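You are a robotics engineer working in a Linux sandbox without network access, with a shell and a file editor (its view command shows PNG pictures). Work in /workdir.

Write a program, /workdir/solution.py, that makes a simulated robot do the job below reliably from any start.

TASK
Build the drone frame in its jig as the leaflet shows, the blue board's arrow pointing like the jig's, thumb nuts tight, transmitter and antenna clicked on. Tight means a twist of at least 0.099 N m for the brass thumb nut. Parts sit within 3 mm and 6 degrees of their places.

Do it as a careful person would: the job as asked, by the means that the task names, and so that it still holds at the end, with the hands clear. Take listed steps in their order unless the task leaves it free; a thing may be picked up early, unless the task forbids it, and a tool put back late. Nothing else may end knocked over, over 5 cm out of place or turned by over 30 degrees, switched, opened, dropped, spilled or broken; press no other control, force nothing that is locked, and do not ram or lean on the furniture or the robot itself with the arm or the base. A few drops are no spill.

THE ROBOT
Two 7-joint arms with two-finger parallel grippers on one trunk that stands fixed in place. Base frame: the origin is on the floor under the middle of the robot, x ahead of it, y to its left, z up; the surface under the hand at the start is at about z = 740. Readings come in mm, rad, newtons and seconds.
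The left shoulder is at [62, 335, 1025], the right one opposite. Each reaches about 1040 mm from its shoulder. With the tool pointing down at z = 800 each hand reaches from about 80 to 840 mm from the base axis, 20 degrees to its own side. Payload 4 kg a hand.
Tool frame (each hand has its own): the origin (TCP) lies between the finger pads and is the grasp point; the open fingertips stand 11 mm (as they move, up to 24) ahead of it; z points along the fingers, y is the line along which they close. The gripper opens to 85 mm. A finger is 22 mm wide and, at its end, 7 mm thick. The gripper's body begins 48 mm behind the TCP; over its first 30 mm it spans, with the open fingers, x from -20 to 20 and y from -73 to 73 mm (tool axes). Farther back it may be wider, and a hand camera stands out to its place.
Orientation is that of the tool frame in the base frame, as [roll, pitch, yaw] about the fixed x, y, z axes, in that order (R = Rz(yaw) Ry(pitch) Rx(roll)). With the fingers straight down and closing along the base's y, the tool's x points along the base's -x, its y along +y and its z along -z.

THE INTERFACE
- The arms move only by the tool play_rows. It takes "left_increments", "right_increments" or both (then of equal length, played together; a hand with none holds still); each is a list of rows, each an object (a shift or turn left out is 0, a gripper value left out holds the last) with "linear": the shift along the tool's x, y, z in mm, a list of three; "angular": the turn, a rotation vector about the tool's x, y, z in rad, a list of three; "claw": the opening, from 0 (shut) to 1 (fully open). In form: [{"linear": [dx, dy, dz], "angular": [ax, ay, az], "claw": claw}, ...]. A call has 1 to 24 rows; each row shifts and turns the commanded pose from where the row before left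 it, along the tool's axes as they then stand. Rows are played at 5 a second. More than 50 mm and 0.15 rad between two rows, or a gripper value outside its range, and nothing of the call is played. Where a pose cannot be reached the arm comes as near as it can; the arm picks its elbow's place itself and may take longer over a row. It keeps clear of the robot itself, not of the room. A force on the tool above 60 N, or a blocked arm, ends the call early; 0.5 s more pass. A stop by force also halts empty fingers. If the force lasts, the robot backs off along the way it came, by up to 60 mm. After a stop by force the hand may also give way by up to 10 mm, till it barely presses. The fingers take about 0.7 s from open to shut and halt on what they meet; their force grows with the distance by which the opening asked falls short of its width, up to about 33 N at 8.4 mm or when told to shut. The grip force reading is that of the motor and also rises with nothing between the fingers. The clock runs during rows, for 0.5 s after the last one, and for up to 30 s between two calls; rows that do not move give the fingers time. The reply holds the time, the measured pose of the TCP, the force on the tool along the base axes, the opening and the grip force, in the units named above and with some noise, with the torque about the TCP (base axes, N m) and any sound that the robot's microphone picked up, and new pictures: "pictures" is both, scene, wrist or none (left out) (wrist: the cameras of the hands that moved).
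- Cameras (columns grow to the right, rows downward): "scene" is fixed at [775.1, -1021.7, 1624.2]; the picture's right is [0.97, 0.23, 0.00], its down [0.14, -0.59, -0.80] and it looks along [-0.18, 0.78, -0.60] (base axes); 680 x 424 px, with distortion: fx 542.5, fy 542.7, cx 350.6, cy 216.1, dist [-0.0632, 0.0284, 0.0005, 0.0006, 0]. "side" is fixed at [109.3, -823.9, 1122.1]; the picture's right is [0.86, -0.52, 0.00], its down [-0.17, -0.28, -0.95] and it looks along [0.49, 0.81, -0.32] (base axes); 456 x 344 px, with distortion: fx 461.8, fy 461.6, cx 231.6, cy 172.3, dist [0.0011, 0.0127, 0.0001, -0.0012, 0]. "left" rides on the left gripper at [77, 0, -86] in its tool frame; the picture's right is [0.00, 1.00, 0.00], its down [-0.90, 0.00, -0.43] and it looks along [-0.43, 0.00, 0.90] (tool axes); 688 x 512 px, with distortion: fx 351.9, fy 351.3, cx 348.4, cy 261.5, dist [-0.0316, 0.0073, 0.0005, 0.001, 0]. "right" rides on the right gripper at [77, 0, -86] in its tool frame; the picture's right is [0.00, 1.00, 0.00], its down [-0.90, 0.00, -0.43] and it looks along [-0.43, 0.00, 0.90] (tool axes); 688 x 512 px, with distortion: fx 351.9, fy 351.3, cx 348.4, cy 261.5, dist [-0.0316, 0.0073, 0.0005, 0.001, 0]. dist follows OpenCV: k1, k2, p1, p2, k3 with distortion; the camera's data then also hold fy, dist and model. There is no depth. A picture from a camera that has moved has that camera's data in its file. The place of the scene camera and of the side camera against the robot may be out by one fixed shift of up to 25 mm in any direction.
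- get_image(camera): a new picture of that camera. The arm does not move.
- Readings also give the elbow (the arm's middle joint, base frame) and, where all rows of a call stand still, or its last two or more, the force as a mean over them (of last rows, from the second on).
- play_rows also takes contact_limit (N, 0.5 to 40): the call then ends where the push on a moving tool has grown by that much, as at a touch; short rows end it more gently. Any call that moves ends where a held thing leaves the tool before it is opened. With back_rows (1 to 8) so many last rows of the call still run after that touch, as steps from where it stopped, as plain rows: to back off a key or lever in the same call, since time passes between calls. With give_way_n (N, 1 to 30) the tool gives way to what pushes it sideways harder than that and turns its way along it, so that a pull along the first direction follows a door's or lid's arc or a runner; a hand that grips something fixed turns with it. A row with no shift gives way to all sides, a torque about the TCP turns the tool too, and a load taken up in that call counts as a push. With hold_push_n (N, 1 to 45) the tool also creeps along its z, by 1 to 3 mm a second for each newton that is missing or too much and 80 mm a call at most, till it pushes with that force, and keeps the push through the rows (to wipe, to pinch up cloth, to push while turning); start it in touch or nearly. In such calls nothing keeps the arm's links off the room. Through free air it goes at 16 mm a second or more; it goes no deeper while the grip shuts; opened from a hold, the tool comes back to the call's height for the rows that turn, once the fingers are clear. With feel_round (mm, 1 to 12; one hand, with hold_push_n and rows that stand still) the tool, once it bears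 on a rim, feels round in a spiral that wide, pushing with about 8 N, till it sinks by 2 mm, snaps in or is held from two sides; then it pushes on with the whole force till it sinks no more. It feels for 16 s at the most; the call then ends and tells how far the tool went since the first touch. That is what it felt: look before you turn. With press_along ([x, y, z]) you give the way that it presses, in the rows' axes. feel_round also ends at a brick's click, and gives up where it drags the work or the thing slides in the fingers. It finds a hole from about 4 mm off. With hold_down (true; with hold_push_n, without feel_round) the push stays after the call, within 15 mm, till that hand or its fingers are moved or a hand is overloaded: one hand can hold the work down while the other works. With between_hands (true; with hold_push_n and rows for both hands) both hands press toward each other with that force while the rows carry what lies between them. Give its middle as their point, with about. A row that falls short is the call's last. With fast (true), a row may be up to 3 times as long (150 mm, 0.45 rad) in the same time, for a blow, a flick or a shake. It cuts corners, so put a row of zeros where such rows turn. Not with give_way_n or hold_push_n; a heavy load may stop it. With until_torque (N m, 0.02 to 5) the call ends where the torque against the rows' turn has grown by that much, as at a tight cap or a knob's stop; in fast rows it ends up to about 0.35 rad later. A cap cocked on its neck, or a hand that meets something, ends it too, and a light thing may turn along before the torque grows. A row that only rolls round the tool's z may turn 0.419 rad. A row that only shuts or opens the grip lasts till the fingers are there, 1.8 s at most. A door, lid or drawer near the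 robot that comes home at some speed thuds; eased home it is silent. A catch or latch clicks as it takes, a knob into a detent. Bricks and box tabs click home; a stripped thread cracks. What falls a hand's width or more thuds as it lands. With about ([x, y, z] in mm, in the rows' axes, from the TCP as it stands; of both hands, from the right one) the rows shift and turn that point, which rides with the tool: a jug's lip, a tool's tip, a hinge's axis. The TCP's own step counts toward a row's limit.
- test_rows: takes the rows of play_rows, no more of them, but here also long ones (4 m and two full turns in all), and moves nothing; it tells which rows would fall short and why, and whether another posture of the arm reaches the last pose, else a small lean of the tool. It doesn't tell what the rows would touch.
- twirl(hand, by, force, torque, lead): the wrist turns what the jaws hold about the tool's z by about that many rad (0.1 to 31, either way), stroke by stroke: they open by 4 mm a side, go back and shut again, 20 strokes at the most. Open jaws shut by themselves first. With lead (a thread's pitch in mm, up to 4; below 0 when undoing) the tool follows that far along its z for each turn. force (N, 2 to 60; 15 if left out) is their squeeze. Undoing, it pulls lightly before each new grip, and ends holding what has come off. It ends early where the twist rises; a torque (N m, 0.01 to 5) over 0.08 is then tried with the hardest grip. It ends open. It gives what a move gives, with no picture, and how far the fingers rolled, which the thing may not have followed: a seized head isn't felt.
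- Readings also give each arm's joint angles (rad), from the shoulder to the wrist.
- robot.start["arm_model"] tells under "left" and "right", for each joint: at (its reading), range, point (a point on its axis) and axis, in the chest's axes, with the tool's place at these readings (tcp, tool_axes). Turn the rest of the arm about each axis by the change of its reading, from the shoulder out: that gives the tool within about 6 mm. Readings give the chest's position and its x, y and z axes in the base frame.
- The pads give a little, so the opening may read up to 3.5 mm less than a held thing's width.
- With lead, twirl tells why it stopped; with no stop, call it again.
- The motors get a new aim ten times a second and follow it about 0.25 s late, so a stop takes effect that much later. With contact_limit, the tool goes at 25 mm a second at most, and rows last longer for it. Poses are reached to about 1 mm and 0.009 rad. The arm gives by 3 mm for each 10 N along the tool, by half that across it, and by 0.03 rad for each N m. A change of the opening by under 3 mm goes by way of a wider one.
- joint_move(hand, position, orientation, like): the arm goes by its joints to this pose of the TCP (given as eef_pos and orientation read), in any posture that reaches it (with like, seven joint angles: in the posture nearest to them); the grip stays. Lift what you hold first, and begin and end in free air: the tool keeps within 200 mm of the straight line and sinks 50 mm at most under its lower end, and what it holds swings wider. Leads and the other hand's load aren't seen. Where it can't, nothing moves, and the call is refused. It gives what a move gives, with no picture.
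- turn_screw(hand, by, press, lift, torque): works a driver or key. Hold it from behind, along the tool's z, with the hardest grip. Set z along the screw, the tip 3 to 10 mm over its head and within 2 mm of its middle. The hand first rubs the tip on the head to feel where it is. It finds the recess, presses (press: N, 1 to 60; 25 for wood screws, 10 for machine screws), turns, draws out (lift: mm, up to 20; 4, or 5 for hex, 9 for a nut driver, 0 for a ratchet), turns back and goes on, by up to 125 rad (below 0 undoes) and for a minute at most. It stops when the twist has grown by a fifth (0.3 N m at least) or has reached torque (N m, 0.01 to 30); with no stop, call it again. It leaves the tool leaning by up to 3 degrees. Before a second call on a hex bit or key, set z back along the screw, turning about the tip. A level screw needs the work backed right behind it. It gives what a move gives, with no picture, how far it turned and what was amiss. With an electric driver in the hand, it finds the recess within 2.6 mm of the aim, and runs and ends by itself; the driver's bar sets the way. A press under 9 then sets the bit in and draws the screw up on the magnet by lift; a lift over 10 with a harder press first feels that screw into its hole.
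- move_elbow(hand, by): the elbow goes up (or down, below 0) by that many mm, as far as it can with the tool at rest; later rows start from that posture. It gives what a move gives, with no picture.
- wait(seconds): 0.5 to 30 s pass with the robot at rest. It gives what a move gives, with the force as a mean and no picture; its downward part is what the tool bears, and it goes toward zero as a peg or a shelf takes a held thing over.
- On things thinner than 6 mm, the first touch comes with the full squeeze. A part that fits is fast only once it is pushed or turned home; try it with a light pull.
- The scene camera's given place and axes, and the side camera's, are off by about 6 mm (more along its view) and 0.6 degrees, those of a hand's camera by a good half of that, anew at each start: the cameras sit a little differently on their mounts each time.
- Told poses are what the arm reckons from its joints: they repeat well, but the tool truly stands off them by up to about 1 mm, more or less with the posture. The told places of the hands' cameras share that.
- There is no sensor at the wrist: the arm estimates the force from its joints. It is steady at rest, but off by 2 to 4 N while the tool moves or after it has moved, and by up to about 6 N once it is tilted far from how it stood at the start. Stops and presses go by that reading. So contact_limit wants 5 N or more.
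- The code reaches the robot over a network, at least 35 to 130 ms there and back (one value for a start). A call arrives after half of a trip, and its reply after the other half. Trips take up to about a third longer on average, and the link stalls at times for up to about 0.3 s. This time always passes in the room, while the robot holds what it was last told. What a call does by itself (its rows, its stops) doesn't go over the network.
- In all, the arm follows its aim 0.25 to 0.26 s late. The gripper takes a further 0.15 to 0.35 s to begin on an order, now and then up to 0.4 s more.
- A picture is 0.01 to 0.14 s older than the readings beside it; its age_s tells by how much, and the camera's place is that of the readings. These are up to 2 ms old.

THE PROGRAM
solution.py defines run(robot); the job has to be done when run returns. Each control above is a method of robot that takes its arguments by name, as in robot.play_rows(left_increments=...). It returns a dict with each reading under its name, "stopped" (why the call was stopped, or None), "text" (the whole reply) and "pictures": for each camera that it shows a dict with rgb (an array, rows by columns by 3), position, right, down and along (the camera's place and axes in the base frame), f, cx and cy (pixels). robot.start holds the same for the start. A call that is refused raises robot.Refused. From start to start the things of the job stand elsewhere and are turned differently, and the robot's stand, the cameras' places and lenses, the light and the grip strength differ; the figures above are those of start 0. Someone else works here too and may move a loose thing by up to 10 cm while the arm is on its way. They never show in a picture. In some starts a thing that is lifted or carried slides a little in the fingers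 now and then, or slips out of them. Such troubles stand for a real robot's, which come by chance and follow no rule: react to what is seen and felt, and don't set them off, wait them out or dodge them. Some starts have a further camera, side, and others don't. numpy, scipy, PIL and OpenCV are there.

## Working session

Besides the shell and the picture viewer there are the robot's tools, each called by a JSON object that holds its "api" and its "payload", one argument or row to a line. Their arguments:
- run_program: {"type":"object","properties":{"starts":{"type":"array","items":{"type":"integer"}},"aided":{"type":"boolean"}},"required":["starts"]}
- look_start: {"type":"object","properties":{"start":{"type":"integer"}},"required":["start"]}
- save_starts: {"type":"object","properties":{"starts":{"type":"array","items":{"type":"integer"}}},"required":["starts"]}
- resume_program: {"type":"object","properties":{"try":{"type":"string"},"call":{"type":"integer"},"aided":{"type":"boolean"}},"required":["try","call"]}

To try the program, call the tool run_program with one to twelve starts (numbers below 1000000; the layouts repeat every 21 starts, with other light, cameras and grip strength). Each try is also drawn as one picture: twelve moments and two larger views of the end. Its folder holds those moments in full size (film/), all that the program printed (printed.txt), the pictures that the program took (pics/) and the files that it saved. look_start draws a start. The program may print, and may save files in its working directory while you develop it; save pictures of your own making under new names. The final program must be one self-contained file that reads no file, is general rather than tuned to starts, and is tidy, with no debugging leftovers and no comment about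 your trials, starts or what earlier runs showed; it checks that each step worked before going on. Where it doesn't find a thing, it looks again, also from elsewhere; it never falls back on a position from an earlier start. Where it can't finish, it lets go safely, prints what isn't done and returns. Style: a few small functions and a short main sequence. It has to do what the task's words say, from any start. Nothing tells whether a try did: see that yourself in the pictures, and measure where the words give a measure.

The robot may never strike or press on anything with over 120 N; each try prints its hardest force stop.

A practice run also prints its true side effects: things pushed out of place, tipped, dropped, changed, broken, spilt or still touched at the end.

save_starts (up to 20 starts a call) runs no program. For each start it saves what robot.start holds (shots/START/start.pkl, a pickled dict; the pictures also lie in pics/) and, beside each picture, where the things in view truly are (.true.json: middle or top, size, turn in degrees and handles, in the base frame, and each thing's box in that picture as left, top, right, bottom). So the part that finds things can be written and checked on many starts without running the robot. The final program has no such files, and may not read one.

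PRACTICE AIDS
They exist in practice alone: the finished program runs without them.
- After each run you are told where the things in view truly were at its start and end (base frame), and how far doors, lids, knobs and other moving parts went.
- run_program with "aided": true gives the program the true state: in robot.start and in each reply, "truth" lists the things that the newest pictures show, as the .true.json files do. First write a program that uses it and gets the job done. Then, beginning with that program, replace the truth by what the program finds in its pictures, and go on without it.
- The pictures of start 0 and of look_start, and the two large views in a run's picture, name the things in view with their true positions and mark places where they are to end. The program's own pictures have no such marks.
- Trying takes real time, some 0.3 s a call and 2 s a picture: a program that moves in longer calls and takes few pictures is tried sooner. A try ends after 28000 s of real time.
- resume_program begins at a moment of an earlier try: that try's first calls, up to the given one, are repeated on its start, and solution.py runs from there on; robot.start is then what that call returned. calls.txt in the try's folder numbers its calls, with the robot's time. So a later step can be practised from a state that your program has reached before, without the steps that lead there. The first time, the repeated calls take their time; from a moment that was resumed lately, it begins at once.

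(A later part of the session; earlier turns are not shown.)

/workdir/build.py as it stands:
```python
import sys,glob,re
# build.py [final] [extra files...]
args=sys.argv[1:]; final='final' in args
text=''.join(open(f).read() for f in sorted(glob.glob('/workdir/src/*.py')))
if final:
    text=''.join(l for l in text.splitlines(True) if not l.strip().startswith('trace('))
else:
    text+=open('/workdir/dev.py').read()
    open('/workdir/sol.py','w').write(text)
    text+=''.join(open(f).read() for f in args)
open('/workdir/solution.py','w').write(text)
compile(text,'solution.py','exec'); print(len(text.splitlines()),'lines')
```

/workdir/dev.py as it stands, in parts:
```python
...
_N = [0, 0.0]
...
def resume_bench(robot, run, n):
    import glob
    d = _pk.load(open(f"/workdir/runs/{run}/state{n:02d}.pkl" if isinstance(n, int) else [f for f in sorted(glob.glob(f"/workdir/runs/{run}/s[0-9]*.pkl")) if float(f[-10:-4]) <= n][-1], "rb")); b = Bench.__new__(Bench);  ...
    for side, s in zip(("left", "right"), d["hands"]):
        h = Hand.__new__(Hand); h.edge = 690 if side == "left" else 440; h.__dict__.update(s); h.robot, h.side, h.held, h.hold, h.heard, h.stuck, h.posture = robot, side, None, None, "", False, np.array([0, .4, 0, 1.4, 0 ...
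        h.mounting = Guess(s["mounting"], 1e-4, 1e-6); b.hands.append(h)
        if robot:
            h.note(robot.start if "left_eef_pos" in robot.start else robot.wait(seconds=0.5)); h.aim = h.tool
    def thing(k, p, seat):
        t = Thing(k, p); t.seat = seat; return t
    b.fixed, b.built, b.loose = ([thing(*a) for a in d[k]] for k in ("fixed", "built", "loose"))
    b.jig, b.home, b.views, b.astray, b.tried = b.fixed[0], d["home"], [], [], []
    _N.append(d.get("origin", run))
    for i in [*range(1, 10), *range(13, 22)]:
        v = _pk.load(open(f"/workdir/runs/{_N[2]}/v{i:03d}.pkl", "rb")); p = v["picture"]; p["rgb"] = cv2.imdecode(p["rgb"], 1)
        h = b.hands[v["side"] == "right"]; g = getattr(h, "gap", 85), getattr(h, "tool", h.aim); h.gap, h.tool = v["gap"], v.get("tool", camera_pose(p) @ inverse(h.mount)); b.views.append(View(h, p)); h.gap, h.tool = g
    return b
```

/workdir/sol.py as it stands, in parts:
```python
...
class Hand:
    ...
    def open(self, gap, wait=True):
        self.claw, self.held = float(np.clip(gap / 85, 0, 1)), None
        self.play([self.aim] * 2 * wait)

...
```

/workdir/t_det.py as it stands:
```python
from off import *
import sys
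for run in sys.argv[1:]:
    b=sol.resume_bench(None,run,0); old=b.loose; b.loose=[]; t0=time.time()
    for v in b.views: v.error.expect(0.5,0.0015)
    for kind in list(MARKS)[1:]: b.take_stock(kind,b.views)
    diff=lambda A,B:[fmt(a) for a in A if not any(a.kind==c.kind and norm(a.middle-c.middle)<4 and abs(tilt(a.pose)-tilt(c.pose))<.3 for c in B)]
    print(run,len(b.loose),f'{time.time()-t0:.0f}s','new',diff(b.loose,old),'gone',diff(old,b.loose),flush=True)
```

```bash
cd /workdir && cat src/e_hand.py src/f_bench.py
```

```text
# ---------------------------------------------------------------- moving

DOWN = turn(X * np.pi)
CRUISE = TABLE + 130
UPPER_ARM, FOREARM, WRIST, REACH = 420.8, 314.4, 309.5, 724.0
POSTURE = [0, 0.5, 0, 1.5, 0, 1.1, 0]


def upright(position, yaw, lean=(0, 0, 0)):
    """A tool pose with the fingers down and the camera on the side that yaw points to, then leaned."""
    return pose(position, lean) @ turn(Z * yaw) @ DOWN


def attitude(tool):
    """The position, yaw and lean that make this tool pose."""
    lean = swing(-Z, tool[:3, 2])
    level = turn(-lean) @ tool
    return np.r_[tool[:3, 3], np.arctan2(level[1, 0], level[0, 0]), lean]


def raised(frame, by):
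    return pose(Z * by) @ frame


class Hand:
    """One arm. Its aim is the pose it was last told, tool the pose it reads, hold the held part's pose in the tool."""

    def __init__(self, robot, side):
        self.robot, self.side, self.heard = robot, side, ""
        self.held = self.hold = self.source = None
        self.note(robot.start)
        model = robot.start["arm_model"][side]
        self.shoulder = np.add(robot.start["chest position"], model["point"][1])
        self.sense = np.sign(model["axis"][6][2])
        self.aim, self.claw, self.fence, self.stuck = self.tool, 1.0, 720.0, False
        self.mount = inverse(self.tool) @ camera_pose(robot.start["pictures"][side])
        self.mounting = Guess(pose(), 1e-4, 1e-6)
        self.rest = upright((500, 1.5 * self.shoulder[1], TABLE + 200), 0)

    def note(self, reply):
        position, angles, self.gap, self.force, self.joints = (np.array(reply[f"{self.side}_{name}"])[()] for name in (
            "eef_pos", "orientation", "finger_gap", "wrist_force", "joint angles"))
        self.tool = pose(position, Rotation.from_euler("xyz", angles).as_rotvec())
        self.reply, self.heard = reply, self.heard + str(reply.get("heard", ""))
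        if self.held:
            self.held.pose = self.tool @ self.hold

    def order(self, control, **arguments):
        try:
            self.note(getattr(self.robot, control)(**arguments))
        except self.robot.Refused as refusal:
            self.aim = self.tool
            raise Failed(f"{control} was refused: {refusal}") from None

    def call(self, control, **arguments):
        self.order(control, hand=self.side, **arguments)
        trace("play", self, control, arguments)
        self.aim, self.claw = self.tool, min(self.gap / 85, 1.0) if control == "twirl" else self.claw

    def play(self, poses, **options):
        """Goes through the poses, one a row. Tells whether nothing stopped it."""
        for first in range(0, len(poses), 24):
            rows = []
            for goal in poses[first:first + 24]:
                step, self.aim = difference(inverse(self.aim) @ goal, pose()), goal
                rows.append({"linear": step[:3].round(4).tolist(), "angular": step[3:].round(6).tolist(),
                             "claw": self.claw})
            self.order("play_rows", **{f"{self.side}_increments": rows}, **options)
            trace("play", self, len(rows), options)
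            if self.held and (self.gap < 85 * self.claw + 0.8 or "left the tool" in str(self.reply["stopped"])):
                part, self.held, self.aim = self.held, None, self.tool
                raise Failed(f"the {part.kind} slipped out of the fingers")
            if self.reply["stopped"] or norm(difference(self.aim, self.tool) * (1, 1, 1, 200, 200, 200)) > 15:
                self.aim, self.stuck = self.tool, not self.reply["stopped"] and not options
                return False
        return True

    def line(self, goal, stride=45.0):
        step = difference(goal, self.aim)
        count = int(max(norm(step[:3]) / stride, norm(step[3:]) / 0.14)) + 1
        return [nudged(self.aim, step * (k + 1) / count) for k in range(count)]

    def move(self, goal, within=None):
        """Goes straight to the goal through free air; if asked, corrects until it is that near."""
        for _ in range(8 if within else 1):
            if not self.play(self.line(goal)):
                raise Failed(f"the {self.side} arm was stopped")
            self.aim = nudged(self.aim, difference(self.tool, self.aim) * np.repeat((0.55, 0.2), 3))
            if norm(difference(goal, self.tool)[:2]) < (within or 0):
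                break

    def lower(self, by, limit=6, stride=2.0):
        """Goes down by so much, or until it touches. Tells how far it fell short."""
        goal, bottom = raised(self.aim, -by), self.tool[2, 3] - by
        self.play(self.line(goal, max(stride, abs(by) / 22)) + [goal], contact_limit=limit)
        return self.tool[2, 3] - bottom

    def feel_in(self, push, width):
        """Rubs the held part round on what it rests on, until it sinks."""
        self.play([self.aim] * 2, hold_push_n=push, feel_round=width, press_along=(-self.aim[2, :3]).tolist())
        self.aim = self.tool

    def azimuth(self, point):
        return np.arctan2(point[1] - self.shoulder[1], point[0] - self.shoulder[0])

    def wrist(self, tools):
        return tools[..., :3, 3] - WRIST * tools[..., :3, 2] - self.shoulder

    def strain(self, tools):
        """How awkward these tool poses are for the arm with its elbow up; 99 or more where it cannot take them."""
        wrist, (x, y, z) = self.wrist(tools), np.moveaxis(tools[..., :3, :3], -1, 0)
        reach, side = norm(wrist), unit(np.cross(Z, wrist))
        along = np.clip((reach ** 2 + FOREARM ** 2 - UPPER_ARM ** 2) / (2 * reach * FOREARM), -1, 1)[..., None]
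        forearm = along * unit(wrist) + np.sqrt(1 - along ** 2) * np.cross(side, unit(wrist))
        hinge = unit(np.cross(forearm, z))
        lean, twist, flex = angle(-Z, z), angle(side, hinge), angle(forearm, z)
        roll = np.maximum(angle(hinge, -y), np.abs(np.arctan2((x * side).sum(-1), -(y * side).sum(-1))))
        cramped = np.maximum(380 - norm(wrist[..., :2]), 0) / 100 + np.maximum(0.5 - flex, 0) / 0.3
        return (1.3 * lean ** 2 + twist ** 2 / 2 + (roll / 2.8) ** 4 + (1 + lean) * cramped ** 2
                + 99 * ((reach > REACH) | (reach < 245) | (lean > 1.1) | (roll > 2.7) | (twist > 1.7) | (flex > 1.95)))

    def drawn_in(self, tool):
        """The pose, pulled toward the shoulder if it is out of reach."""
        wrist = self.wrist(tool)
        return pose(-unit(wrist * (1, 1, 0)) * max(norm(wrist) - REACH - 4, 0)) @ tool

    def travel(self, goal):
        """Goes up, over and down to the goal, this side of the fence, turning the way that the wrist can."""
        self.straighten()
        start, end = attitude(self.aim), attitude(goal)
        roll = self.sense * self.joints[6] - self.azimuth(end) + self.azimuth(start)
        end[3] = start[3] + wrapped(roll + end[3] - start[3]) - roll
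        stops = np.array([start] * 3 + [end] * 3)
        stops[1:5, 2] = max(start[2], end[2])
        if norm(end[:2] - start[:2]) > 12 or norm(end[3:] - start[3:]) > 0.12:
            hang = self.tool[2, 3] - self.held.skin[:, 2].min() if self.held else 0
            stops[1:5, 2] = max(stops[1, 2], CRUISE, CRUISE + hang - 38)
            stops[2:4, 0] = np.minimum(stops[2:4, 0], self.fence)
        poses = []
        for a, b in zip(stops, stops[1:]):
            spin = abs(b[3] - a[3]) + norm(b[4:] - a[4:])
            count = int(np.ceil(max(norm(b[:3] - a[:3]) / (28 if self.held else 45), spin / 0.145)))
            poses += [self.drawn_in(upright(p[:3], p[3], p[4:])) for p in np.linspace(a, b, count + 1)[1:]]
        if not self.play(poses):
            raise Failed(f"the {self.side} arm does not get there")
        self.aim = nudged(self.aim, difference(self.tool, self.aim) * np.repeat((0.7, 0.4), 3))

    def straighten(self):
        """Lifts an elbow that has drifted; an arm that is wound up or at its limits takes its resting posture."""
        if abs(self.joints[2]) > 0.75:
            with suppress(Failed):
                self.call("move_elbow", by=150)
        if self.stuck or not self.held and (np.abs(self.joints[:5:2]).max() > 2.1 or self.joints[5] < 0):
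            clear = pose((min(self.fence - self.aim[0, 3], 0), 0, max(CRUISE + 100 - self.aim[2, 3], 0))) @ self.aim
            self.play(self.line(raised(self.aim, 40)))
            self.play(self.line(self.drawn_in(clear)))
            self.stuck = False
            self.call("joint_move", position=(self.rest[:3, 3] + 40 * Z).tolist(), orientation=[np.pi, 0, 0], like=POSTURE)

    def retreat(self):
        """Loosens the fingers and rises."""
        if self.claw * 85 < self.gap - 1 or self.gap < 4:
            self.open(self.gap + 9)
        if self.aim[2, 3] < CRUISE - 1:
            self.play(self.line(self.drawn_in(raised(self.aim, CRUISE - self.aim[2, 3]))))

    def park(self):
        if norm(difference(self.rest, self.tool)) > 30:
            self.travel(self.rest)

    def open(self, gap, wait=True):
        self.claw, self.held = float(np.clip(gap / 85, 0, 1)), None
        self.play([self.aim] * 2 * wait)

    def look(self):
        self.play([self.aim])
        picture = self.robot.get_image(camera=self.side)["pictures"][self.side]
        trace("picture", self, picture)
        return View(self, picture)

    def look_at(self, point, away, yaw=0.0):
        """Takes a picture of a point from that far, leaning outward as much as the reach demands."""
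        for lean in np.arange(0, 1, 0.1):
            tool = upright((0, 0, 0), yaw, lean * unit(np.cross(point - self.shoulder, Z)))
            tool = pose(point - apply(tool, self.mount[:3, 3] + away * unit(Z - 0.2 * X))) @ tool
            if norm(self.wrist(tool)) < REACH - 30 and tool[0, 3] < self.fence + 0.5 * (tool[2, 3] - CRUISE - 40):
                break
        self.travel(raised(tool, max(CRUISE - tool[2, 3], 0)))
        return self.look()


# ---------------------------------------------------------------- the bench

def seat_at(x, y, z, yaw=0.0):
    return pose((x, y, BED + z), Z * yaw)


def arm_seat(corner):
    return seat_at(*corner * STUD, 3, np.arctan2(*(corner * (np.cos(0.8727), np.sin(0.8727)))[::-1]))


# The leaflet's steps: each part and its seat in the jig, whose arrow is its x axis.
STEPS = [("bottom plate", seat_at(0, 0, 0)),
         *(("orange arm", arm_seat(corner)) for corner in CORNERS if corner[0] > 0),
         *(("silver arm", arm_seat(corner)) for corner in CORNERS if corner[0] < 0),
         ("middle plate", seat_at(0, 0, 8)), ("transmitter", seat_at(-66, 0, 10)),
         ("red board", seat_at(0, 0, 11)), ("blue board", seat_at(0, 0, 17.2)),
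         *(("spacer", seat_at(*corner * STUD, 10)) for corner in CORNERS),
         ("camera", seat_at(STUD[0], 0, 10)), ("top plate", seat_at(0, 0, 40)),
         *(("nut", seat_at(*corner * STUD, 42)) for corner in CORNERS), ("antenna", seat_at(-71, 0, 20))]

SURVEY = [(420, 470), (640, 470), (870, 470), (870, 280), (640, 280), (870, 95), (640, 95), (400, 95), (420, 280)]


class Bench:
    """The two hands, and where everything is. A part is built in, loose, or astray: to be looked for."""

    def __init__(self, robot):
        self.hands = [Hand(robot, side) for side in ("left", "right")]
        self.fixed, self.built, self.loose, self.astray = [], [], [], []
        self.jig, self.views, self.tried = None, [], []

    @property
    def things(self):
        return self.fixed + self.built + self.loose

    @property
    def frame(self):
        """The pose that the seats go by: the jig's, give or take the bottom plate's play in it."""
        return self.built[0].pose @ inverse(self.built[0].seat) if self.built else self.jig.pose

    @property
    def todo(self):
        return [(kind, seat) for kind, seat in STEPS
                if not any(part.kind == kind and np.allclose(part.seat[:, 3], seat[:, 3]) for part in self.built)]

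    def file(self, part, group, seat=None):
        for parts in (self.built, self.loose, self.astray):
            parts[:] = [other for other in parts if other is not part] + [part] * (parts is group)
        part.seat = seat

    def seat_of(self, part, above=2.2, awry=0.065):
        """The open seat in which the part sits, at most that far above it and that much awry, if there is one."""
        ways = [way for kind, seat in self.todo if kind == part.kind for way in ways_round(kind, seat)]
        for way, off in sorted(((way, difference(part.pose, self.frame @ way)) for way in ways), key=lambda pair: abs(pair[1][5])):
            if norm(off[:2]) < 2.3 and -3 < off[2] < above and norm(off[3:] * (1, 1, WAYS.get(part.kind) != 16)) < awry:
                return way
        return None

    def missing(self, kind):
        return sum(step == kind for step, _ in STEPS) - sum(thing.kind == kind for thing in self.things)

    def use(self, hand):
        for other in self.hands:
            if other is not hand:
                other.park()
        return hand

    def survey(self, hand):
        self.use(hand).open(85, wait=False)
        views = [hand.look_at(np.array([x, y * np.sign(hand.shoulder[1]), TABLE]) + RANDOM.uniform(-15, 15, 3), 335)
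                 for x, y in SURVEY]
        for view in views:
            view.error.expect(0.5, 0.0015)
        self.views = [view for view in self.views if view.hand is not hand] + views
        return views

    def get_ready(self):
        """Finds the jig, calibrates each hand's camera on it, and finds the leaflet and the parts."""
        for hand in self.hands:
            views = self.survey(hand)
            hand.grey = table_colour(views)
            hand.edge = table_edge(views, np.sign(hand.shoulder[1]))
            self.jig = self.jig or next(iter(detect("jig", 1, views, []) or detect("jig", 1, self.survey(hand), [])), None)
            if not self.jig:
                raise Failed("the jig is not found")
            self.calibrate(hand, views)
        self.home, self.fixed = self.jig.pose, [self.jig, find_leaflet(self.jig, self.views)]
        for hand in self.hands:
            hand.fence = self.fixed[1].pose[0, 3] - 45
        for kind in list(MARKS)[1:]:
            self.take_stock(kind, self.views)
        trace("found", self.things)

    def calibrate(self, hand, views):
        """The jig, seen from all round, tells how the camera is turned on its mount; the finger pads tell where it sits."""
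        point = self.jig.middle + 50 * unit((hand.shoulder - self.jig.middle) * (1, 1, 0))
        views = [view for view in views if view.sees(self.jig.middle[None])[0]]
        for yaw, away in ((-2, 250), (0, 230), (2, 250)):
            views.append(hand.look_at(point, away, hand.azimuth(point) + yaw))
            views[-1].error.expect(0.7, 0.001)
        level = pose((*self.jig.pose[:2, 3], TABLE), Z * np.arctan2(*self.jig.pose[1::-1, 0]))
        self.jig.expect((10, 10, 0.5), (0.002, 0.002, 0.1), level)
        hand.mounting.expect((3, 3, 6), 0.006)
        fit([self.jig], views, (), (20, 20, 14, 14, 10, 8, 5, 3, 2, 2))
        trace("calibrated", self.jig, difference(hand.mounting.pose, pose()), agreement(self.jig, views))
        view, pads = views[-1], Thing("finger pads", views[-1].tool, 1e-4, 1e-6)
        view.fingers, view.error = pads.shape, Guess(pose(), 1e-4, 1e-6)
        hand.mounting.expect(2, 1e-6)
        fit([pads], [view], (), (8, 6, 4, 3, 2, 2))
        trace("pads", difference(hand.mounting.pose, hand.mounting.expected))
        hand.mounting.expect(1e-4, 1e-6)

    def take_stock(self, kind, views, hints=()):
        """Adds those missing parts of this kind that the pictures show."""
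        found = detect(kind, self.missing(kind), views, self.things, hints)
        for part in found:
            seat = None if kind in FASTENED else self.seat_of(part)
            self.file(part, self.loose if seat is None else self.built, seat)
        return found

    def find(self, kind, hints=()):
        """Looks over the whole table for a part of this kind."""
        for hand in sorted(self.hands, key=lambda hand: sum(norm(hand.shoulder - hint[:3, 3]) for hint in hints)) * 2:
            if self.take_stock(kind, self.survey(hand), hints):
                return
        raise Lost(f"a {kind} is not to be found")

    def find_again(self, part):
        """Looks round the spot where a part last was, and then everywhere."""
        spot = np.r_[part.middle[:2], TABLE]
        hand = self.use(min(self.hands, key=lambda hand: norm(hand.shoulder - spot)))
        hand.open(85, wait=False)
        views = [hand.look_at(spot + (100, 0, 0) + (*corner * (45, 60), 0), 280) for corner in CORNERS]
        for view in views:
            view.error.expect(0.2, 0.0007)
        hints = [part.pose] + [self.frame @ seat for kind, seat in self.todo if kind == part.kind == self.todo[0][0]]
        if not self.take_stock(part.kind, views, hints) and self.missing(part.kind):
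            self.find(part.kind, hints)
        trace("again", [thing for thing in self.built[-1:] + self.loose[-1:] if thing.kind == part.kind][::-1])
        self.astray.remove(part)

    def measure(self, view):
        """Locates the jig and what is built in it, as this picture has them."""
        self.jig.expect((3, 3, 1), (0.004, 0.004, 0.01), self.home)
        for body, reaches in (([self.jig], (14, 9, 5, 3, 2)), ([p for p in self.built if "arm" not in p.kind], (5, 3, 2, 2))):
            for part in self.built:
                part.expect((0.7, 0.7, 0.1), (0.001, 0.001, 0.01), self.jig.pose @ part.seat)
            if body:
                fit(body, [view], self.things, reaches)
        trace("measured", self.jig, difference(self.frame, self.jig.pose))
        for part in self.built[1:]:
            if part.kind not in FASTENED and absent(part, view, self.things):
                self.file(part, self.astray)
                raise Failed(f"a {part.kind} has left its seat")

    def clutter(self, points):
        """How many of the lower points no picture shows with bare table, or flat wood, behind them."""
        views = sorted(self.views, key=lambda view: norm(view.camera[:3, 3] - points[0]))[:6]
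        points = points[points[:, 2] < TABLE + 95]
        flat = [view.paint_at(points, "grey") + view.paint_at(points, "wood") * (points[:, 2] > TABLE + 12) for view in views]
        return (np.max(flat, 0) < 0.55).sum()
```

```bash
cd /workdir && cat src/g_planning.py src/h_handling.py
```

```text
# ---------------------------------------------------------------- choosing grips

LENGTHWISE, CROSSWISE, ANY_WAY = (0, np.pi), (np.pi / 2, -np.pi / 2), tuple(np.arange(16) * np.pi / 8)
ARM_HOLDS = [(12, 0, LENGTHWISE, 12.6, 0.8, 5, 0), (43, 0, LENGTHWISE, 12.6, 0.8, 5, 1), (88.1, 0, ANY_WAY, 29.8, 1.5, 20, 2),
             (88.1, 0, CROSSWISE, 27.7, 9, 28, 2.5)]

# Where a part can be held: x, y, the hand's yaws, width, height of the fingertips and of the part there, drawback.
HOLDS = {"bottom plate": [(x, 0, [yaw], 46, 14, 49, 0.5 + x * np.cos(yaw) / 84) for x in (-42, 42) for yaw in LENGTHWISE],
         "middle plate": [*((x, 0, LENGTHWISE, 34.4, 6, 21, 0) for x in (-PIN, PIN)),
                          *((0, y, CROSSWISE, 34.4, 6, 21, 0) for y in (-PIN, PIN)), (0, 0, ANY_WAY[2::4], 47, 7, 21, 0.5)],
         "top plate": [(x, 0, LENGTHWISE, 56.2, -4, 2, abs(x) / 30) for x in range(-42, 43, 7)],
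         "orange arm": ARM_HOLDS, "silver arm": ARM_HOLDS,
         "transmitter": [(0, 0, LENGTHWISE, 28.2, 2, 10, 0), (0, 0, CROSSWISE, 26.2, 2, 10, 0.5)],
         "red board": [(0, 0, LENGTHWISE + CROSSWISE, 41.2, 0.8, 6.5, 0)],
         "blue board": [(0, 0, LENGTHWISE, 39, 0.8, 7.7, 0), (0, 0, CROSSWISE, 39, 0.8, 6, 1)],
         "spacer": [(0, 0, ANY_WAY, 10.9, 15, 30, 0)], "nut": [(0, 0, ANY_WAY, 16, 3, 10.5, 0)],
         "camera": [(0, 0, LENGTHWISE, 58.8, 5, 18, 0), (21.5, 0, LENGTHWISE, 32.8, 5, 18, 1),
                    *((0, y, CROSSWISE, 16.8, 3, 18, 2) for y in (-28.5, 28.5))],
         "antenna": [(0, 0, ANY_WAY, 16, 41, 56, 0)]}
PITCHES = (0, 0.2, -0.2, 0.4, -0.4, 0.6, -0.6, 0.8, -0.8, 1.0, -1.0)
DETOUR = 3.0

Grip = namedtuple("Grip", "number pose width low drawback")
Plan = namedtuple("Plan", "cost hand grip seat")


@cache
def pad_pose(width, height, pitch):
    """The pitched tool pose that has the pads' lowest corner at z = 0 and, up to that height, their middle at x = 0."""
    pitched = turn(Y * pitch) @ DOWN
    pad = apply(pitched, [(a, 0, fingertip(width) - b) for a in range(-11, 12) for b in range(30)])
    bottom = pad[:, 2].min()
    return pose((-pad[pad[:, 2] < bottom + height, 0].mean(), 0, -bottom)) @ pitched


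def grips(part):
    """Tool poses in the part's frame. A toppled part is taken at the same spots, from the side that now is up."""
    found, toppled, floor = [], tilt(part.pose) > 0.6, part.skin[:, 2].min()
    for x, y, yaws, width, low, high, drawback in HOLDS[part.kind]:
        for yaw in np.add(yaws, np.arctan2(*part.pose[2, 1::-1]) * (toppled and yaws is ANY_WAY)):
            spot, height, over = pose((x, y, low), Z * yaw), high - low, low
            if toppled:
                spot = spot @ pose(Z * height / 2, Y * np.arctan2(*(part.pose @ spot)[2, ::2]))
                level = (part.pose @ spot)[2, 3] - floor
                depth = np.clip(level - 0.8, 2, 7)
                spot, height, over = spot @ pose(-Z * depth), round(1.5 * depth), level - depth
            for pitch in PITCHES:
                found.append(Grip(len(found), spot @ pad_pose(width, height, pitch), width, over, drawback + abs(pitch)))
    return found


def upset(kind, grip):
    """How far from upright a part that is held so is laid down: not at all, so little that it rights itself, or on its side."""
    lean, most = np.pi - tilt(grip), 1.08 if grip[2, 0] > 0 else 0.86
    least = max(lean - most, 0) + 0.03 * (lean > most)
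    return least if least < (0.1 if kind in ("spacer", "antenna") else 0.4) else np.clip(1.3, least, lean)


def crowding(tool, gap, things):
    """How far the hand cuts into the room it should keep; it keeps the more, the farther from its fingertips."""
    hand, tip = gripper(round(gap)), fingertip(gap)
    things = [thing for thing in things if norm(thing.middle - tool[:3, 3]) < thing.shape.radius + 130]
    skin = np.r_[hand.skin[::7], hand.skin[hand.skin[:, 2] > tip - 8]]
    own = apply(tool, skin)
    others = apply(inverse(tool), np.vstack([thing.skin[::2] for thing in things if thing.shape.radius < 100] + [Z]))
    room = np.r_[np.minimum(clearance(own, things), own[:, 2] - TABLE), distance(hand.solids, others)]
    return max(np.max(np.clip((tip - np.r_[skin[:, 2], others[:, 2]] - 12) / 12, 0, 10) - room), 0)


def hindrance(bench, tool, grip, views):
    """The cost of what the hand would meet there: known things, other things, and wood right under the fingertips."""
    cut = crowding(tool, grip.width + 11, bench.things)
    clutter = bench.clutter(apply(tool, gripper(round(grip.width + 11)).skin[::3]))
    soles = apply(tool, [(x, side * (grip.width / 2 + y), fingertip(grip.width) - 3)
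                         for x, y, side in product(range(-13, 14, 2), (5, 11), (-1, 1))])
    wood = np.mean([view.paint_at(soles, "wood") > 0.5 for view in views]) if len(views) and grip.low < 0 else 0
    return cut * (cut + 1) + np.sqrt(clutter) / 5 + 12 * wood


def best_plan(bench, part, seats, last=None, views=()):
    """The handiest way to take a part: straight to one of the seats, or else to lay it down somewhere."""
    choices = grips(part)
    numbers, poses, _, _, drawbacks = map(np.array, zip(*choices))
    leans, tools = np.pi - tilt(poses), part.pose @ poses
    awry = 5 * leans + 99 * (leans > (0.01 if part.kind in FASTENED else 0.41))
    detour = DETOUR + np.minimum(leans, 1) ** 2 + 4 * np.array([upset(part.kind, grip) for grip in poses])
    for tool in bench.tried:
        drawbacks += 1.5 * (norm(tools[:, :3, 3] - tool[:3, 3]) < 20) * (tools[:, :3, 1] @ tool[:3, 1]) ** 6
    plans = []
    for hand in bench.hands:
        taking = drawbacks + hand.strain(tools) + 0.3 * (norm(difference(hand.rest, hand.tool)) < 30)
        taking -= 0.8 * (numbers == last.grip.number) + 0.4 if last and hand is last.hand else 0
        for goal in [*seats, None]:
            costs = taking + (detour if goal is None else awry + hand.strain(bench.frame @ goal @ poses))
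            plans += [Plan(cost, hand, grip, goal) for cost, grip in zip(costs, choices) if cost < 90]
    best, at_pick = Plan(90, None, None, None), {}
    for plan in sorted(plans, key=lambda plan: plan.cost):
        grip = plan.grip
        if plan.cost >= best.cost:
            break
        if grip.number not in at_pick:
            at_pick[grip.number] = hindrance(bench, part.pose @ grip.pose, grip, views)
        cost = plan.cost + at_pick[grip.number]
        if cost < best.cost and plan.seat is not None:
            cost += 2 * crowding(bench.frame @ plan.seat @ grip.pose, grip.width + 8, bench.things) ** 2
        best = min(best, plan._replace(cost=cost - 0.1), key=lambda plan: plan.cost)
    trace("plan", part, best.cost, best.hand and best.hand.side, best.grip and best.grip.pose, best.seat is not None, len(at_pick))
    if not best.hand:
        raise Failed(f"the {part.kind} cannot be gripped")
    return best


def vantage(hand, part, near):
    """A high tool pose that shows the part from as different a side as can be from the pose near it."""
    def merit(tool):
        camera = tool @ hand.mount
        local = apply(inverse(camera), part.skin)
        behind = hidden(gripper(85, False).solids, apply(inverse(tool), part.skin), (hand.mount @ hand.mounting.pose)[:3, 3])
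        seen = ((np.abs(local[:, :2]) < local[:, 2:] * (0.85, 0.6)).all(1) & ~behind).mean()
        parallax = norm(unit(camera[:3, 3] - part.middle) - unit((near @ hand.mount)[:3, 3] - part.middle))
        return 2 * seen + parallax - 9 * (norm(hand.wrist(tool)) > REACH or tool[0, 3] > max(hand.fence, near[0, 3]))

    sideways = (-70, -35, 0, 35, 70) if near[0, 3] < hand.fence else (0,)
    return max((pose((x, y, CRUISE - near[2, 3])) @ near for x, y in product(range(-105, 71, 35), sideways)), key=merit)


def free_place(bench, hand):
    """A pose for the held part on bare table, in easy reach of both hands: upright, or else with its top toward them."""
    part, grip, fingers = hand.held, inverse(hand.hold), gripper(round(hand.gap + 9)).skin
    others = [thing for thing in bench.things if thing is not part]
    stance = turn(unit(swing(grip[:3, 2], -Z)) * upset(part.kind, grip)) @ pose(-part.shape.middle)
    height = TABLE - apply(stance, np.vstack([part.shape.skin, apply(grip, fingers)]))[:, 2].min()
    places = np.array([pose((x, y, height), Z * yaw) @ stance
                       for x, y, yaw in product(range(320, 720, 25), range(-350, 351, 25), ANY_WAY)])
    costs = norm(places[:, :2, 3] - (450, 0)) / 150 + hand.strain(places @ grip) + 1.5 * places[:, 0, 2]
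    for room, place in product((30, 14), places[np.argsort(costs)][:(costs < 90).sum()]):
        ground = apply(place, part.shape.skin[::3]) * (1, 1, 0) + Z * (TABLE + 1)
        if clearance(ground, others).min() > room and crowding(place @ grip, hand.gap + 12, others) < 4 \
                and not bench.clutter(np.vstack([ground + (*corner * room / 2, 0) for corner in CORNERS] + [ground])) \
                and bench.clutter(apply(place @ grip, fingers[::3])) < 40 - room:
            return place
    return hand.source


def lying_on(bench, part):
    """A loose part that clearly lies on this one, if there is one."""
    base = part.shape.solids[:1]
    for other in part.near(bench.loose, 0):
        underside = apply(inverse(part.pose), other.skin[other.shape.skin[:, 2] == 0])
        over = plan_distance(base, *underside.T[:2]) < 0
        if over.mean() > 0.03 and underside[over, 2].mean() > base[0, 6] - 0.5 and tilt(part.pose) < 0.6:
            return other
    return None


def in_the_way(bench):
    """A loose part that stands where the frame is to be built, if there is one."""
    frame = [Thing(kind, bench.jig.pose @ seat) for kind, seat in bench.todo if kind in ("bottom plate", *TWINS)]
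    return next((part for part in bench.loose if part.shape.radius < 40 and clearance(part.skin, frame).min() < 25), None)


# ---------------------------------------------------------------- handling

# How far above its seat a part first meets what guides it.
ENTRY = {"bottom plate": 6.5, "orange arm": 46.6, "silver arm": 46.6, "middle plate": 41.6, "transmitter": 6.1,
         "red board": 19.2, "blue board": 12.7, "spacer": 39.6, "camera": 30, "top plate": 9.6, "nut": 7.6, "antenna": 5.5}
THREAD, LEAD, TIGHT = 3.8, 0.7, 0.099
ATTEMPTS = 26


def at_rest(bench, part):
    """The part's pose if it stands level, or lies flat on the table or the jig's base."""
    centre, lean = pose(part.shape.middle), np.round(tilt(part.pose) / np.pi * 2) * np.pi / 2
    spin = unit(np.cross(Z, part.pose[:3, 2])) * (lean - tilt(part.pose))
    place = nudged(part.pose @ centre, np.r_[0, 0, 0, spin]) @ inverse(centre)
    floor = TABLE + 9 * (clearance(np.array([(*part.middle[:2], TABLE + 4)]), [bench.jig])[0] < 0)
    return raised(place, floor - lowest(part.shape, place)) if lean else place


def locate(bench, part, views):
    """Refines a loose part's pose in close pictures, trusting the last one most; in doubt, it rests level."""
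    for view in views[:-1]:
        view.error.expect(0.05 + 0.4 * min(norm(difference(view.tool, views[-1].tool)[3:]), 1), 0.0003, pose())
    height, toppled, results = 1.5 * len(views), tilt(part.pose) > np.pi / 4, []
    guesses = [(part.pose, height, 2 / part.shape.radius, 0), (at_rest(bench, part), *((0.5, 0.02) if toppled else (height, 1e-3)), 0.03)]
    if part.kind == "nut":
        guesses += [(place @ part.shape.flip, height, lean, bonus - 0.02) for place, height, lean, bonus in guesses]
    for place, height, lean, bonus in guesses:
        part.expect((3, 3, height), (lean, lean, 0.08), place)
        results.append((refit(part, views, bench.things) + bonus, part.pose))
    part.pose = max(results, key=lambda result: result[0])[1]
    if part.kind != "spacer":
        part.pose = oriented(part, views, part.near(bench.things)).pose
    score = likeness(part, views[-1:], bench.things)
    trace("located", part, score, [result[0] for result in results])
    if score < 0.25:
        raise Failed(f"the {part.kind} is not where it was")


def pick(bench, part, seats):
    """Looks at the part from above and from close by, and takes it. Tells the plan that it went by."""
    plan, views = best_plan(bench, part, seats), []
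    for _ in range(6):
        hand, near = bench.use(plan.hand), part.pose @ plan.grip.pose @ pose(-35 * Z)
        views = [view for view in views if view.hand is hand]
        hand.open(plan.grip.width + 11 if views else 85, wait=False)
        hand.travel(near if views else vantage(hand, part, near))
        if len(views) > 1 and norm(difference(near, views[-1].tool) * (1, 1, 1, 30, 30, 30)) < 25:
            bench.tried.append(part.pose @ plan.grip.pose)
            grasp(hand, part, plan.grip)
            return plan
        views.append(hand.look())
        locate(bench, part, views)
        plan = best_plan(bench, part, seats, plan, views)
    raise Failed(f"no grip on the {part.kind} is found")


def grasp(hand, part, grip):
    """Thin parts are taken as deep as what they lie on allows; a mere edge is pinched gently, as it would spring out."""
    hand.move(raised(part.pose @ grip.pose, 7), within=0.6)
    advance = fingertip(grip.width) - fingertip(hand.gap)
    deeper = 2.0 * (grip.low < 1)
    short = hand.lower(7 + deeper) - deeper
    if short > 2.5 - min(grip.low, 0):
        raise Failed(f"the fingers do not get round the {part.kind}")
    touched = hand.reply["stopped"]
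    if touched:
        hand.move(raised(hand.aim, advance))
    hand.open(grip.width - 3 if touched and grip.low < 0 else 0)
    if abs(hand.gap - grip.width + 1) > 3:
        raise Failed(f"the fingers missed the {part.kind}")
    slip = (inverse(part.pose @ grip.pose) @ hand.tool)[:3, 3] * (1, 0, 1)
    hand.held, hand.hold, hand.source = part, inverse(grip.pose @ pose(slip)), part.pose
    trace("grasped", slip)


def measure_held(hand, view):
    """Refines where the part sits in the fingers; if that is far from where it was, it has slid."""
    part, results = hand.held, []
    for shift, pitch, bonus in (((0.5, 0.3, 0.6), 0.005, 0.04), ((2, 0.3, 4), 0.1, 0)):
        part.expect(shift, (0.01, pitch, 0.015), view.tool @ hand.hold, view.tool[:3, :3])
        results.append((refit(part, [view]) + bonus, part.pose))
    score, part.pose = max(results, key=lambda result: result[0])
    trace("held", difference(inverse(view.tool) @ part.pose, hand.hold), [result[0] for result in results])
    hand.hold = inverse(view.tool) @ part.pose
    return score


def lay_down(bench, hand):
    part, place = hand.held, free_place(bench, hand)
    hand.travel(raised(place, 18) @ inverse(hand.hold))
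    measure_held(hand, hand.look())
    hand.move(raised(place, 8) @ inverse(hand.hold))
    hand.lower(12)
    let_go(hand)
    part.pose, bench.tried = place, []


def let_go(hand):
    hand.open(hand.gap + 9)
    hand.move(raised(hand.aim, 45))


def line_up(bench, hand, seat):
    """Brings the held part just over its guides, going by pictures that show both."""
    part = hand.held
    hand.travel(raised(bench.frame @ seat, ENTRY[part.kind] + 10) @ inverse(hand.hold))
    for count in range(4):
        view = hand.look()
        bench.measure(view)
        if measure_held(hand, view) < 0.2:
            raise Failed(f"the {part.kind} sits awry in the fingers")
        goal = raised(bench.frame @ seat, ENTRY[part.kind] + 2.5)
        off = norm(difference(goal, part.pose)[:3])
        trace("off", difference(goal, part.pose))
        hand.move(goal @ inverse(hand.hold), within=0.25 if count else None)
        if count and off < 2.5:
            return


def guides_of(bench, part):
    """The seat on whose guides the part already is, if any."""
    return bench.seat_of(part, ENTRY[part.kind] - 2, 0.3)


def true_up(bench, hand, seat):
    """Sets the held part straight over its seat, at about the height it has."""
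    goal = bench.frame @ seat
    hand.move(raised(goal, hand.held.pose[2, 3] - goal[2, 3] + 0.5) @ inverse(hand.hold))


def push_home(bench, hand, seat):
    """Lowers the held part along its guides, and rubs it round where it sticks. A nut goes down to its thread."""
    part, goal = hand.held, raised(bench.frame @ seat, THREAD * (hand.held.kind == "nut"))
    hand.heard = ""
    for push in (9, 14, 20, None):
        hand.lower(max(part.pose[2, 3] - goal[2, 3], 0) + 2, 8)
        trace("short", part.kind, part.pose[2, 3] - goal[2, 3], difference(goal, part.pose))
        if "snap" in hand.heard if part.kind in CLICKING else part.pose[2, 3] - goal[2, 3] < 1.2:
            return True
        if push:
            hand.feel_in(push, 3)
            true_up(bench, hand, seat)
    return False


def tighten(hand, seat):
    """Starts the held nut, and runs it down its thread until the twist is well over what counts as tight."""
    hand.held = None
    hand.call("twirl", by=2, lead=LEAD)
    hand.move(upright(apply(seat, Z * (THREAD + 3 + fingertip(16))), attitude(hand.aim)[3]), within=0.4)
    for _ in range(6):
        hand.call("twirl", by=31, lead=LEAD, torque=1.5 * TIGHT)
        why = hand.reply["text"].partition("stopped:")[2]
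        trace("twirled", why)
        if hand.gap < 18:
            break
        if "rose to the torque" in why or any(float(twist) > 1.1 * TIGHT for twist in re.findall(r"about (\S+) N m", why)):
            return
    raise Failed("a nut does not get tight")


def seated(bench, hand, part, seat):
    """Tells whether a new picture shows the part in its seat, and the right way round."""
    view = hand.look()
    bench.measure(view)
    part.expect((0.7, 0.7, 1), 0.015, bench.frame @ seat)
    score = refit(part, [view], bench.things)
    part.pose = oriented(part, [view], part.near(bench.things)).pose
    trace("seated", part.kind, difference(part.pose, bench.frame @ seat), score)
    return score > 0.35 and bench.seat_of(part) is not None


def insert(bench, hand, seat):
    part = hand.held
    for again in (False, True):
        if again or guides_of(bench, part) is None:
            line_up(bench, hand, seat)
        else:
            true_up(bench, hand, seat)
        if push_home(bench, hand, seat):
            break
    else:
        raise Failed(f"the {part.kind} does not go on")
    if part.kind == "nut":
        tighten(hand, bench.frame @ seat)
    let_go(hand)
    if not (part.kind in FASTENED or seated(bench, hand, part, seat)):
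        raise Failed(f"the {part.kind} does not sit right")
    trace("fastened", part.kind in FASTENED and seated(bench, hand, part, seat))
    bench.file(part, bench.built, seat)


def free_hands(bench):
    """Gets the hands empty and clear."""
    for hand in bench.hands:
        if hand.held:
            hand.lower(min(hand.held.skin[:, 2].min() - TABLE - 90, 0), 15)
            lay_down(bench, hand)
        hand.retreat()


def advance(bench):
    """Builds in the leaflet's next part, or does what must come first: moves a part away, or sets one upright or nearer."""
    kind, seat = bench.todo[0]
    trace("step", bench, kind)
    if all(part.kind != kind for part in bench.loose):
        return bench.find(kind, [bench.frame @ seat])
    wanted = min((part for part in bench.loose if part.kind == kind), key=lambda part: norm(part.middle - bench.jig.middle))
    part = in_the_way(bench) or lying_on(bench, wanted) or wanted
    guided = guides_of(bench, part)
    try:
        plan = pick(bench, part, [] if part is not wanted else ways_round(kind, seat) if guided is None else [guided])
        return lay_down(bench, plan.hand) if plan.seat is None else insert(bench, plan.hand, plan.seat)
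    except Failed:
        bench.file(part, bench.astray)
        raise


def build(bench):
    """Works through the leaflet. After a trouble it frees the hands, finds the part again and goes on."""
    attempts, last = Counter(), "it makes no headway"
    while bench.todo:
        attempts[len(bench.todo)] += 1
        if attempts[len(bench.todo)] > ATTEMPTS:
            raise Lost(last)
        try:
            if not bench.fixed:
                bench.get_ready()
            elif bench.astray:
                free_hands(bench)
                bench.find_again(bench.astray[0])
            else:
                advance(bench)
        except Failed as trouble:
            trace("TROUBLE", trouble)
            last = trouble


def run(robot):
    bench = Bench(robot)
    try:
        build(bench)
        print("The frame is built.")
    except Lost as trouble:
        print(f"Not finished: {trouble}. Still to fit:", ", ".join(kind for kind, _ in bench.todo))
    for _ in range(3):
        with suppress(Failed):
            free_hands(bench)
            bench.use(None)
            break
```

```bash
cd /workdir && export OMP_NUM_THREADS=1 OPENBLAS_NUM_THREADS=1 && python - <<'E'
s=open('dev.py').read()
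s=s.replace('    _N.append(d.get("origin", run))\n','    _N[2:] = [d.get("origin", run)]\n')
open('dev.py','w').write(s)
E
python build.py; ls runs | tail -22; cat off.py; cat ed.py; cat lg
```

```text
1556 lines
011_start116
011_start118
011_start121
011_start4
012_start116
012_start118
012_start4
013_start118
014_start118
015_start118
016_start129
016_start130
016_start137
016_start139
017_start105
017_start106
017_start107
017_start110
017_start111
017_start112
017_start113
017_start114
# offline helpers
import sol, pickle, glob, types, time
from sol import *
from rect import pack
sol.trace=lambda *a: None
fmt=sol._fmt
def views(run, which=None, hands=None):
    hands={} if hands is None else hands; out=[]
    fs=sorted(glob.glob(f'/workdir/runs/{run}/v[0-9]*.pkl')) if which is None else [f'/workdir/runs/{run}/v{i:03d}.pkl' for i in which]
    for f in fs:
        d=pickle.load(open(f,'rb')); p=d['picture']; p['rgb']=cv2.imdecode(p['rgb'],1)
        h=hands.setdefault(d['side'],Hand.__new__(Hand))
        if not hasattr(h,'side'):
            h.side=d['side']; h.edge=690; h.mount=d['mount']; h.mounting=Guess(d['mounting'],1e-4,1e-6); h.shoulder=np.array([61,335 if h.side=='left' else -335,1025.]); h.grey=d.get('grey')
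        h.gap=d['gap']; h.tool=d.get('tool',camera_pose(p)@inverse(h.mount)); out.append(View(h,p))
    return out
def bgr(v,gamma=0.8): return (255*(v.rgb/255)**gamma).astype(np.uint8)[...,::-1].copy()
def overlay(v,things,others=(),centre=None,half=None,size=400):
    if half is None: A=np.array([[size/688,0,0],[0,size/688,0]]); wh=(size,size*512//688)
    else:
        c=v.pixels(things[0].middle if centre is None else centre); s=size/2/half; A=np.array([[s,0,size/2-s*c[0]],[0,s,size/2-s*c[1]]]); wh=(size,size)
    im=cv2.warpAffine(bgr(v),A,wh,flags=cv2.INTER_CUBIC)
    for t in things:
        pts=v.edges(t,t.near([*things,*others]),2)[0]
        for p in v.pixels(pts): cv2.circle(im,tuple(np.int32((p@A[:,:2].T+A[:,2])*16)),9,(0,255,0),-1,cv2.LINE_AA,4)
    return im
def grid(ims,n,out='/workdir/view/a.png'): pack([ims[i:i+n] for i in range(0,len(ims),n)],out)
def surveyed(s,run='009'):
    vs=views(f'{run}_start{s}'); k,m=pickle.load(open(f'/workdir/view/det{s}.pkl','rb'))
    for h,p in zip((vs[0].hand,vs[6].hand),m): h.grey=table_colour([v for v in vs if v.hand is h]); h.mounting.expect(1e-4,1e-6,p)
    for v in vs: v.error.expect(.4,.001)
    return vs,[Thing(*a) for a in k]
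def surveyed2(s):
    vs=views(f'010_start{s}'); k,m=pickle.load(open(f'/workdir/view/cal{s}.pkl','rb'))
    for h,p in zip((vs[0].hand,vs[9].hand),m): h.grey=table_colour([v for v in vs[:18] if v.hand is h]); h.mounting.expect(1e-4,1e-6,p)
    for v in vs: v.error.expect(.6,.002)
    return vs,[Thing(*a) for a in k]
import re
def parse(line):
    m=re.search(r'<([a-z ]+) \[(\S+) (\S+) (\S+) y(\S+) ([tl])(\S+),(\S+)\]>',line); k=m.group(1); x,y,z,yaw,a,b=map(float,m.group(2,3,4,5,7,8))
    return Thing(k,pose((x,y,z),np.radians([a,b,0]))@turn(Z*np.radians(yaw))@(DOWN if m.group(6)=='l' else pose()))
def events(run,pat):
    n=0
    for l in open(f'/workdir/runs/{run}/log.txt'):
        if '# picture' in l: n=int(l.split()[-1])
        if re.search(pat,l): yield n,l

def sub(f,a,b):
    f='/workdir/'+f; s=open(f).read(); assert s.count(a)==1,(f,s.count(a),a); open(f,'w').write(s.replace(a,b))
def redef(f,name,text):
    """replace the def/class `name` (top level or method, by the indentation of text) with text"""
    import ast
    f='/workdir/'+f; s=open(f).read(); L=s.split('\n')
    nodes=[n for n in ast.walk(ast.parse(s)) if isinstance(n,(ast.FunctionDef,ast.ClassDef)) and n.name==name]
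    assert len(nodes)==1,(name,len(nodes)); n=nodes[0]; a=min([n.lineno]+[d.lineno for d in n.decorator_list])-1
    if text.strip(): L[a:n.end_lineno]=text.strip('\n').split('\n')
    else: L[a-(2 if n.col_offset==0 else 1):n.end_lineno]=[]
    open(f,'w').write('\n'.join(L))
#!/usr/bin/env python
# lg RUN [t0 [t1]] ; env V=0 events only, 1 + notable plays, 2 all
import sys,os,re
a=float(sys.argv[2]) if len(sys.argv)>2 else 0; b=float(sys.argv[3]) if len(sys.argv)>3 else 1e9
V=int(os.environ.get('V',1)); W=int(os.environ.get('W',190)); G=os.environ.get('G')
import glob
for l in open(glob.glob(f'/workdir/runs/*{sys.argv[1]}')[-1]+'/log.txt' if '_' in sys.argv[1] else sorted(glob.glob(f'/workdir/runs/*_start{sys.argv[1]}'))[-1]+'/log.txt'):
    w=l.split()
    try: t=float(w[0])
    except: continue
    if not a<=t<=b or w[1] in('candidate','found'): continue
    if G and not re.search(G,l): continue
    if w[1]=='.' and not G:
        notable='{' in l or 'stopped' in l
        if V<1 or (V<2 and not notable): continue
    if V<2 and not G and w[1] in('measured','plan'): continue
    if not os.environ.get('Q'): l=re.sub(r" q\[[^]]*\]","",l)
    if V<2: l=re.sub(r" e\([^)]*\)","",l)
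    l=re.sub(r"stopped in row (\d+) \((left|right) hand\): the force on the tool changed.*tool got",r"TOUCH\1",l)
    l=l.replace("'contact_limit'","cl").replace("'hold_push_n'","hp").replace("'feel_round'","fr").replace('tool went since the first touch','went')
    print(re.sub(' +',' ',l.strip())[:W])
```

```bash
cd /workdir && export OMP_NUM_THREADS=1 OPENBLAS_NUM_THREADS=1 && (python t_det.py 017_start105 017_start106 017_start107 017_start110 016_start129 016_start130 2>&1 | cut -c1-420 > view/d1.txt &  python t_det.py 017_start111 017_start112 017_start113 017_start114 016_start137 016_start139 2>&1 | cut -c1-420 > view/d2.txt; wait); cat view/d1.txt view/d2.txt
```

```text
017_start105 19 21s new [] gone ['<silver arm [688.93 -97.53 739.28 y-91.9 t-0.2,-0.8]>']
017_start106 19 32s new [] gone ['<silver arm [647.01 -240.88 740.22 y-82.8 t-0.0,0.1]>']
017_start107 20 18s new [] gone []
017_start110 19 29s new [] gone ['<silver arm [695.02 -118.73 739.93 y-96.8 t-0.3,-0.7]>']
016_start129 19 20s new [] gone ['<silver arm [746.44 136.97 739.92 y94.7 t0.1,-0.4]>']
016_start130 19 36s new [] gone ['<silver arm [668.25 -247.96 739.62 y-94.6 t-0.1,0.1]>']
017_start111 20 37s new ['<antenna [745.36 -145.45 741.85 y116.5 t2.7,-0.3]>'] gone ['<antenna [744.90 -146.76 748.34 y-71.4 t-0.0,-0.0]>']
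017_start112 20 22s new [] gone []
Traceback (most recent call last):
  File "/workdir/t_det.py", line 4, in <module>
    b=sol.resume_bench(None,run,0); old=b.loose; b.loose=[]; t0=time.time()
  File "/workdir/sol.py", line 1542, in resume_bench
    d = _pk.load(open(f"/workdir/runs/{run}/state{n:02d}.pkl" if isinstance(n, int) else [f for f in sorted(glob.glob(f"/workdir/runs/{run}/s[0-9]*.pkl")) if float(f[-10:-4]) <= n][-1], "rb")); b = Bench.__new__(Bench); b.hands = []
                 ~~~~^^^^^^^^^^^^^^^^^^^^^^^^^^^^^^^^^^^^^^^^^^^^^^^^^^^^^^^^^^^^^^^^^^^^^^^^^^^^^^^^^^^^^^^^^^^^^^^^^^^^^^^^^^^^^^^^^^^^^^^^^^^^^^^^^^^^^^^^^^^^^^^^^^^^^^^^^^^^^^^^^^^^^^^^^^
FileNotFoundError: [Errno 2] No such file or directory: '/workdir/runs/017_start113/state00.pkl'
```

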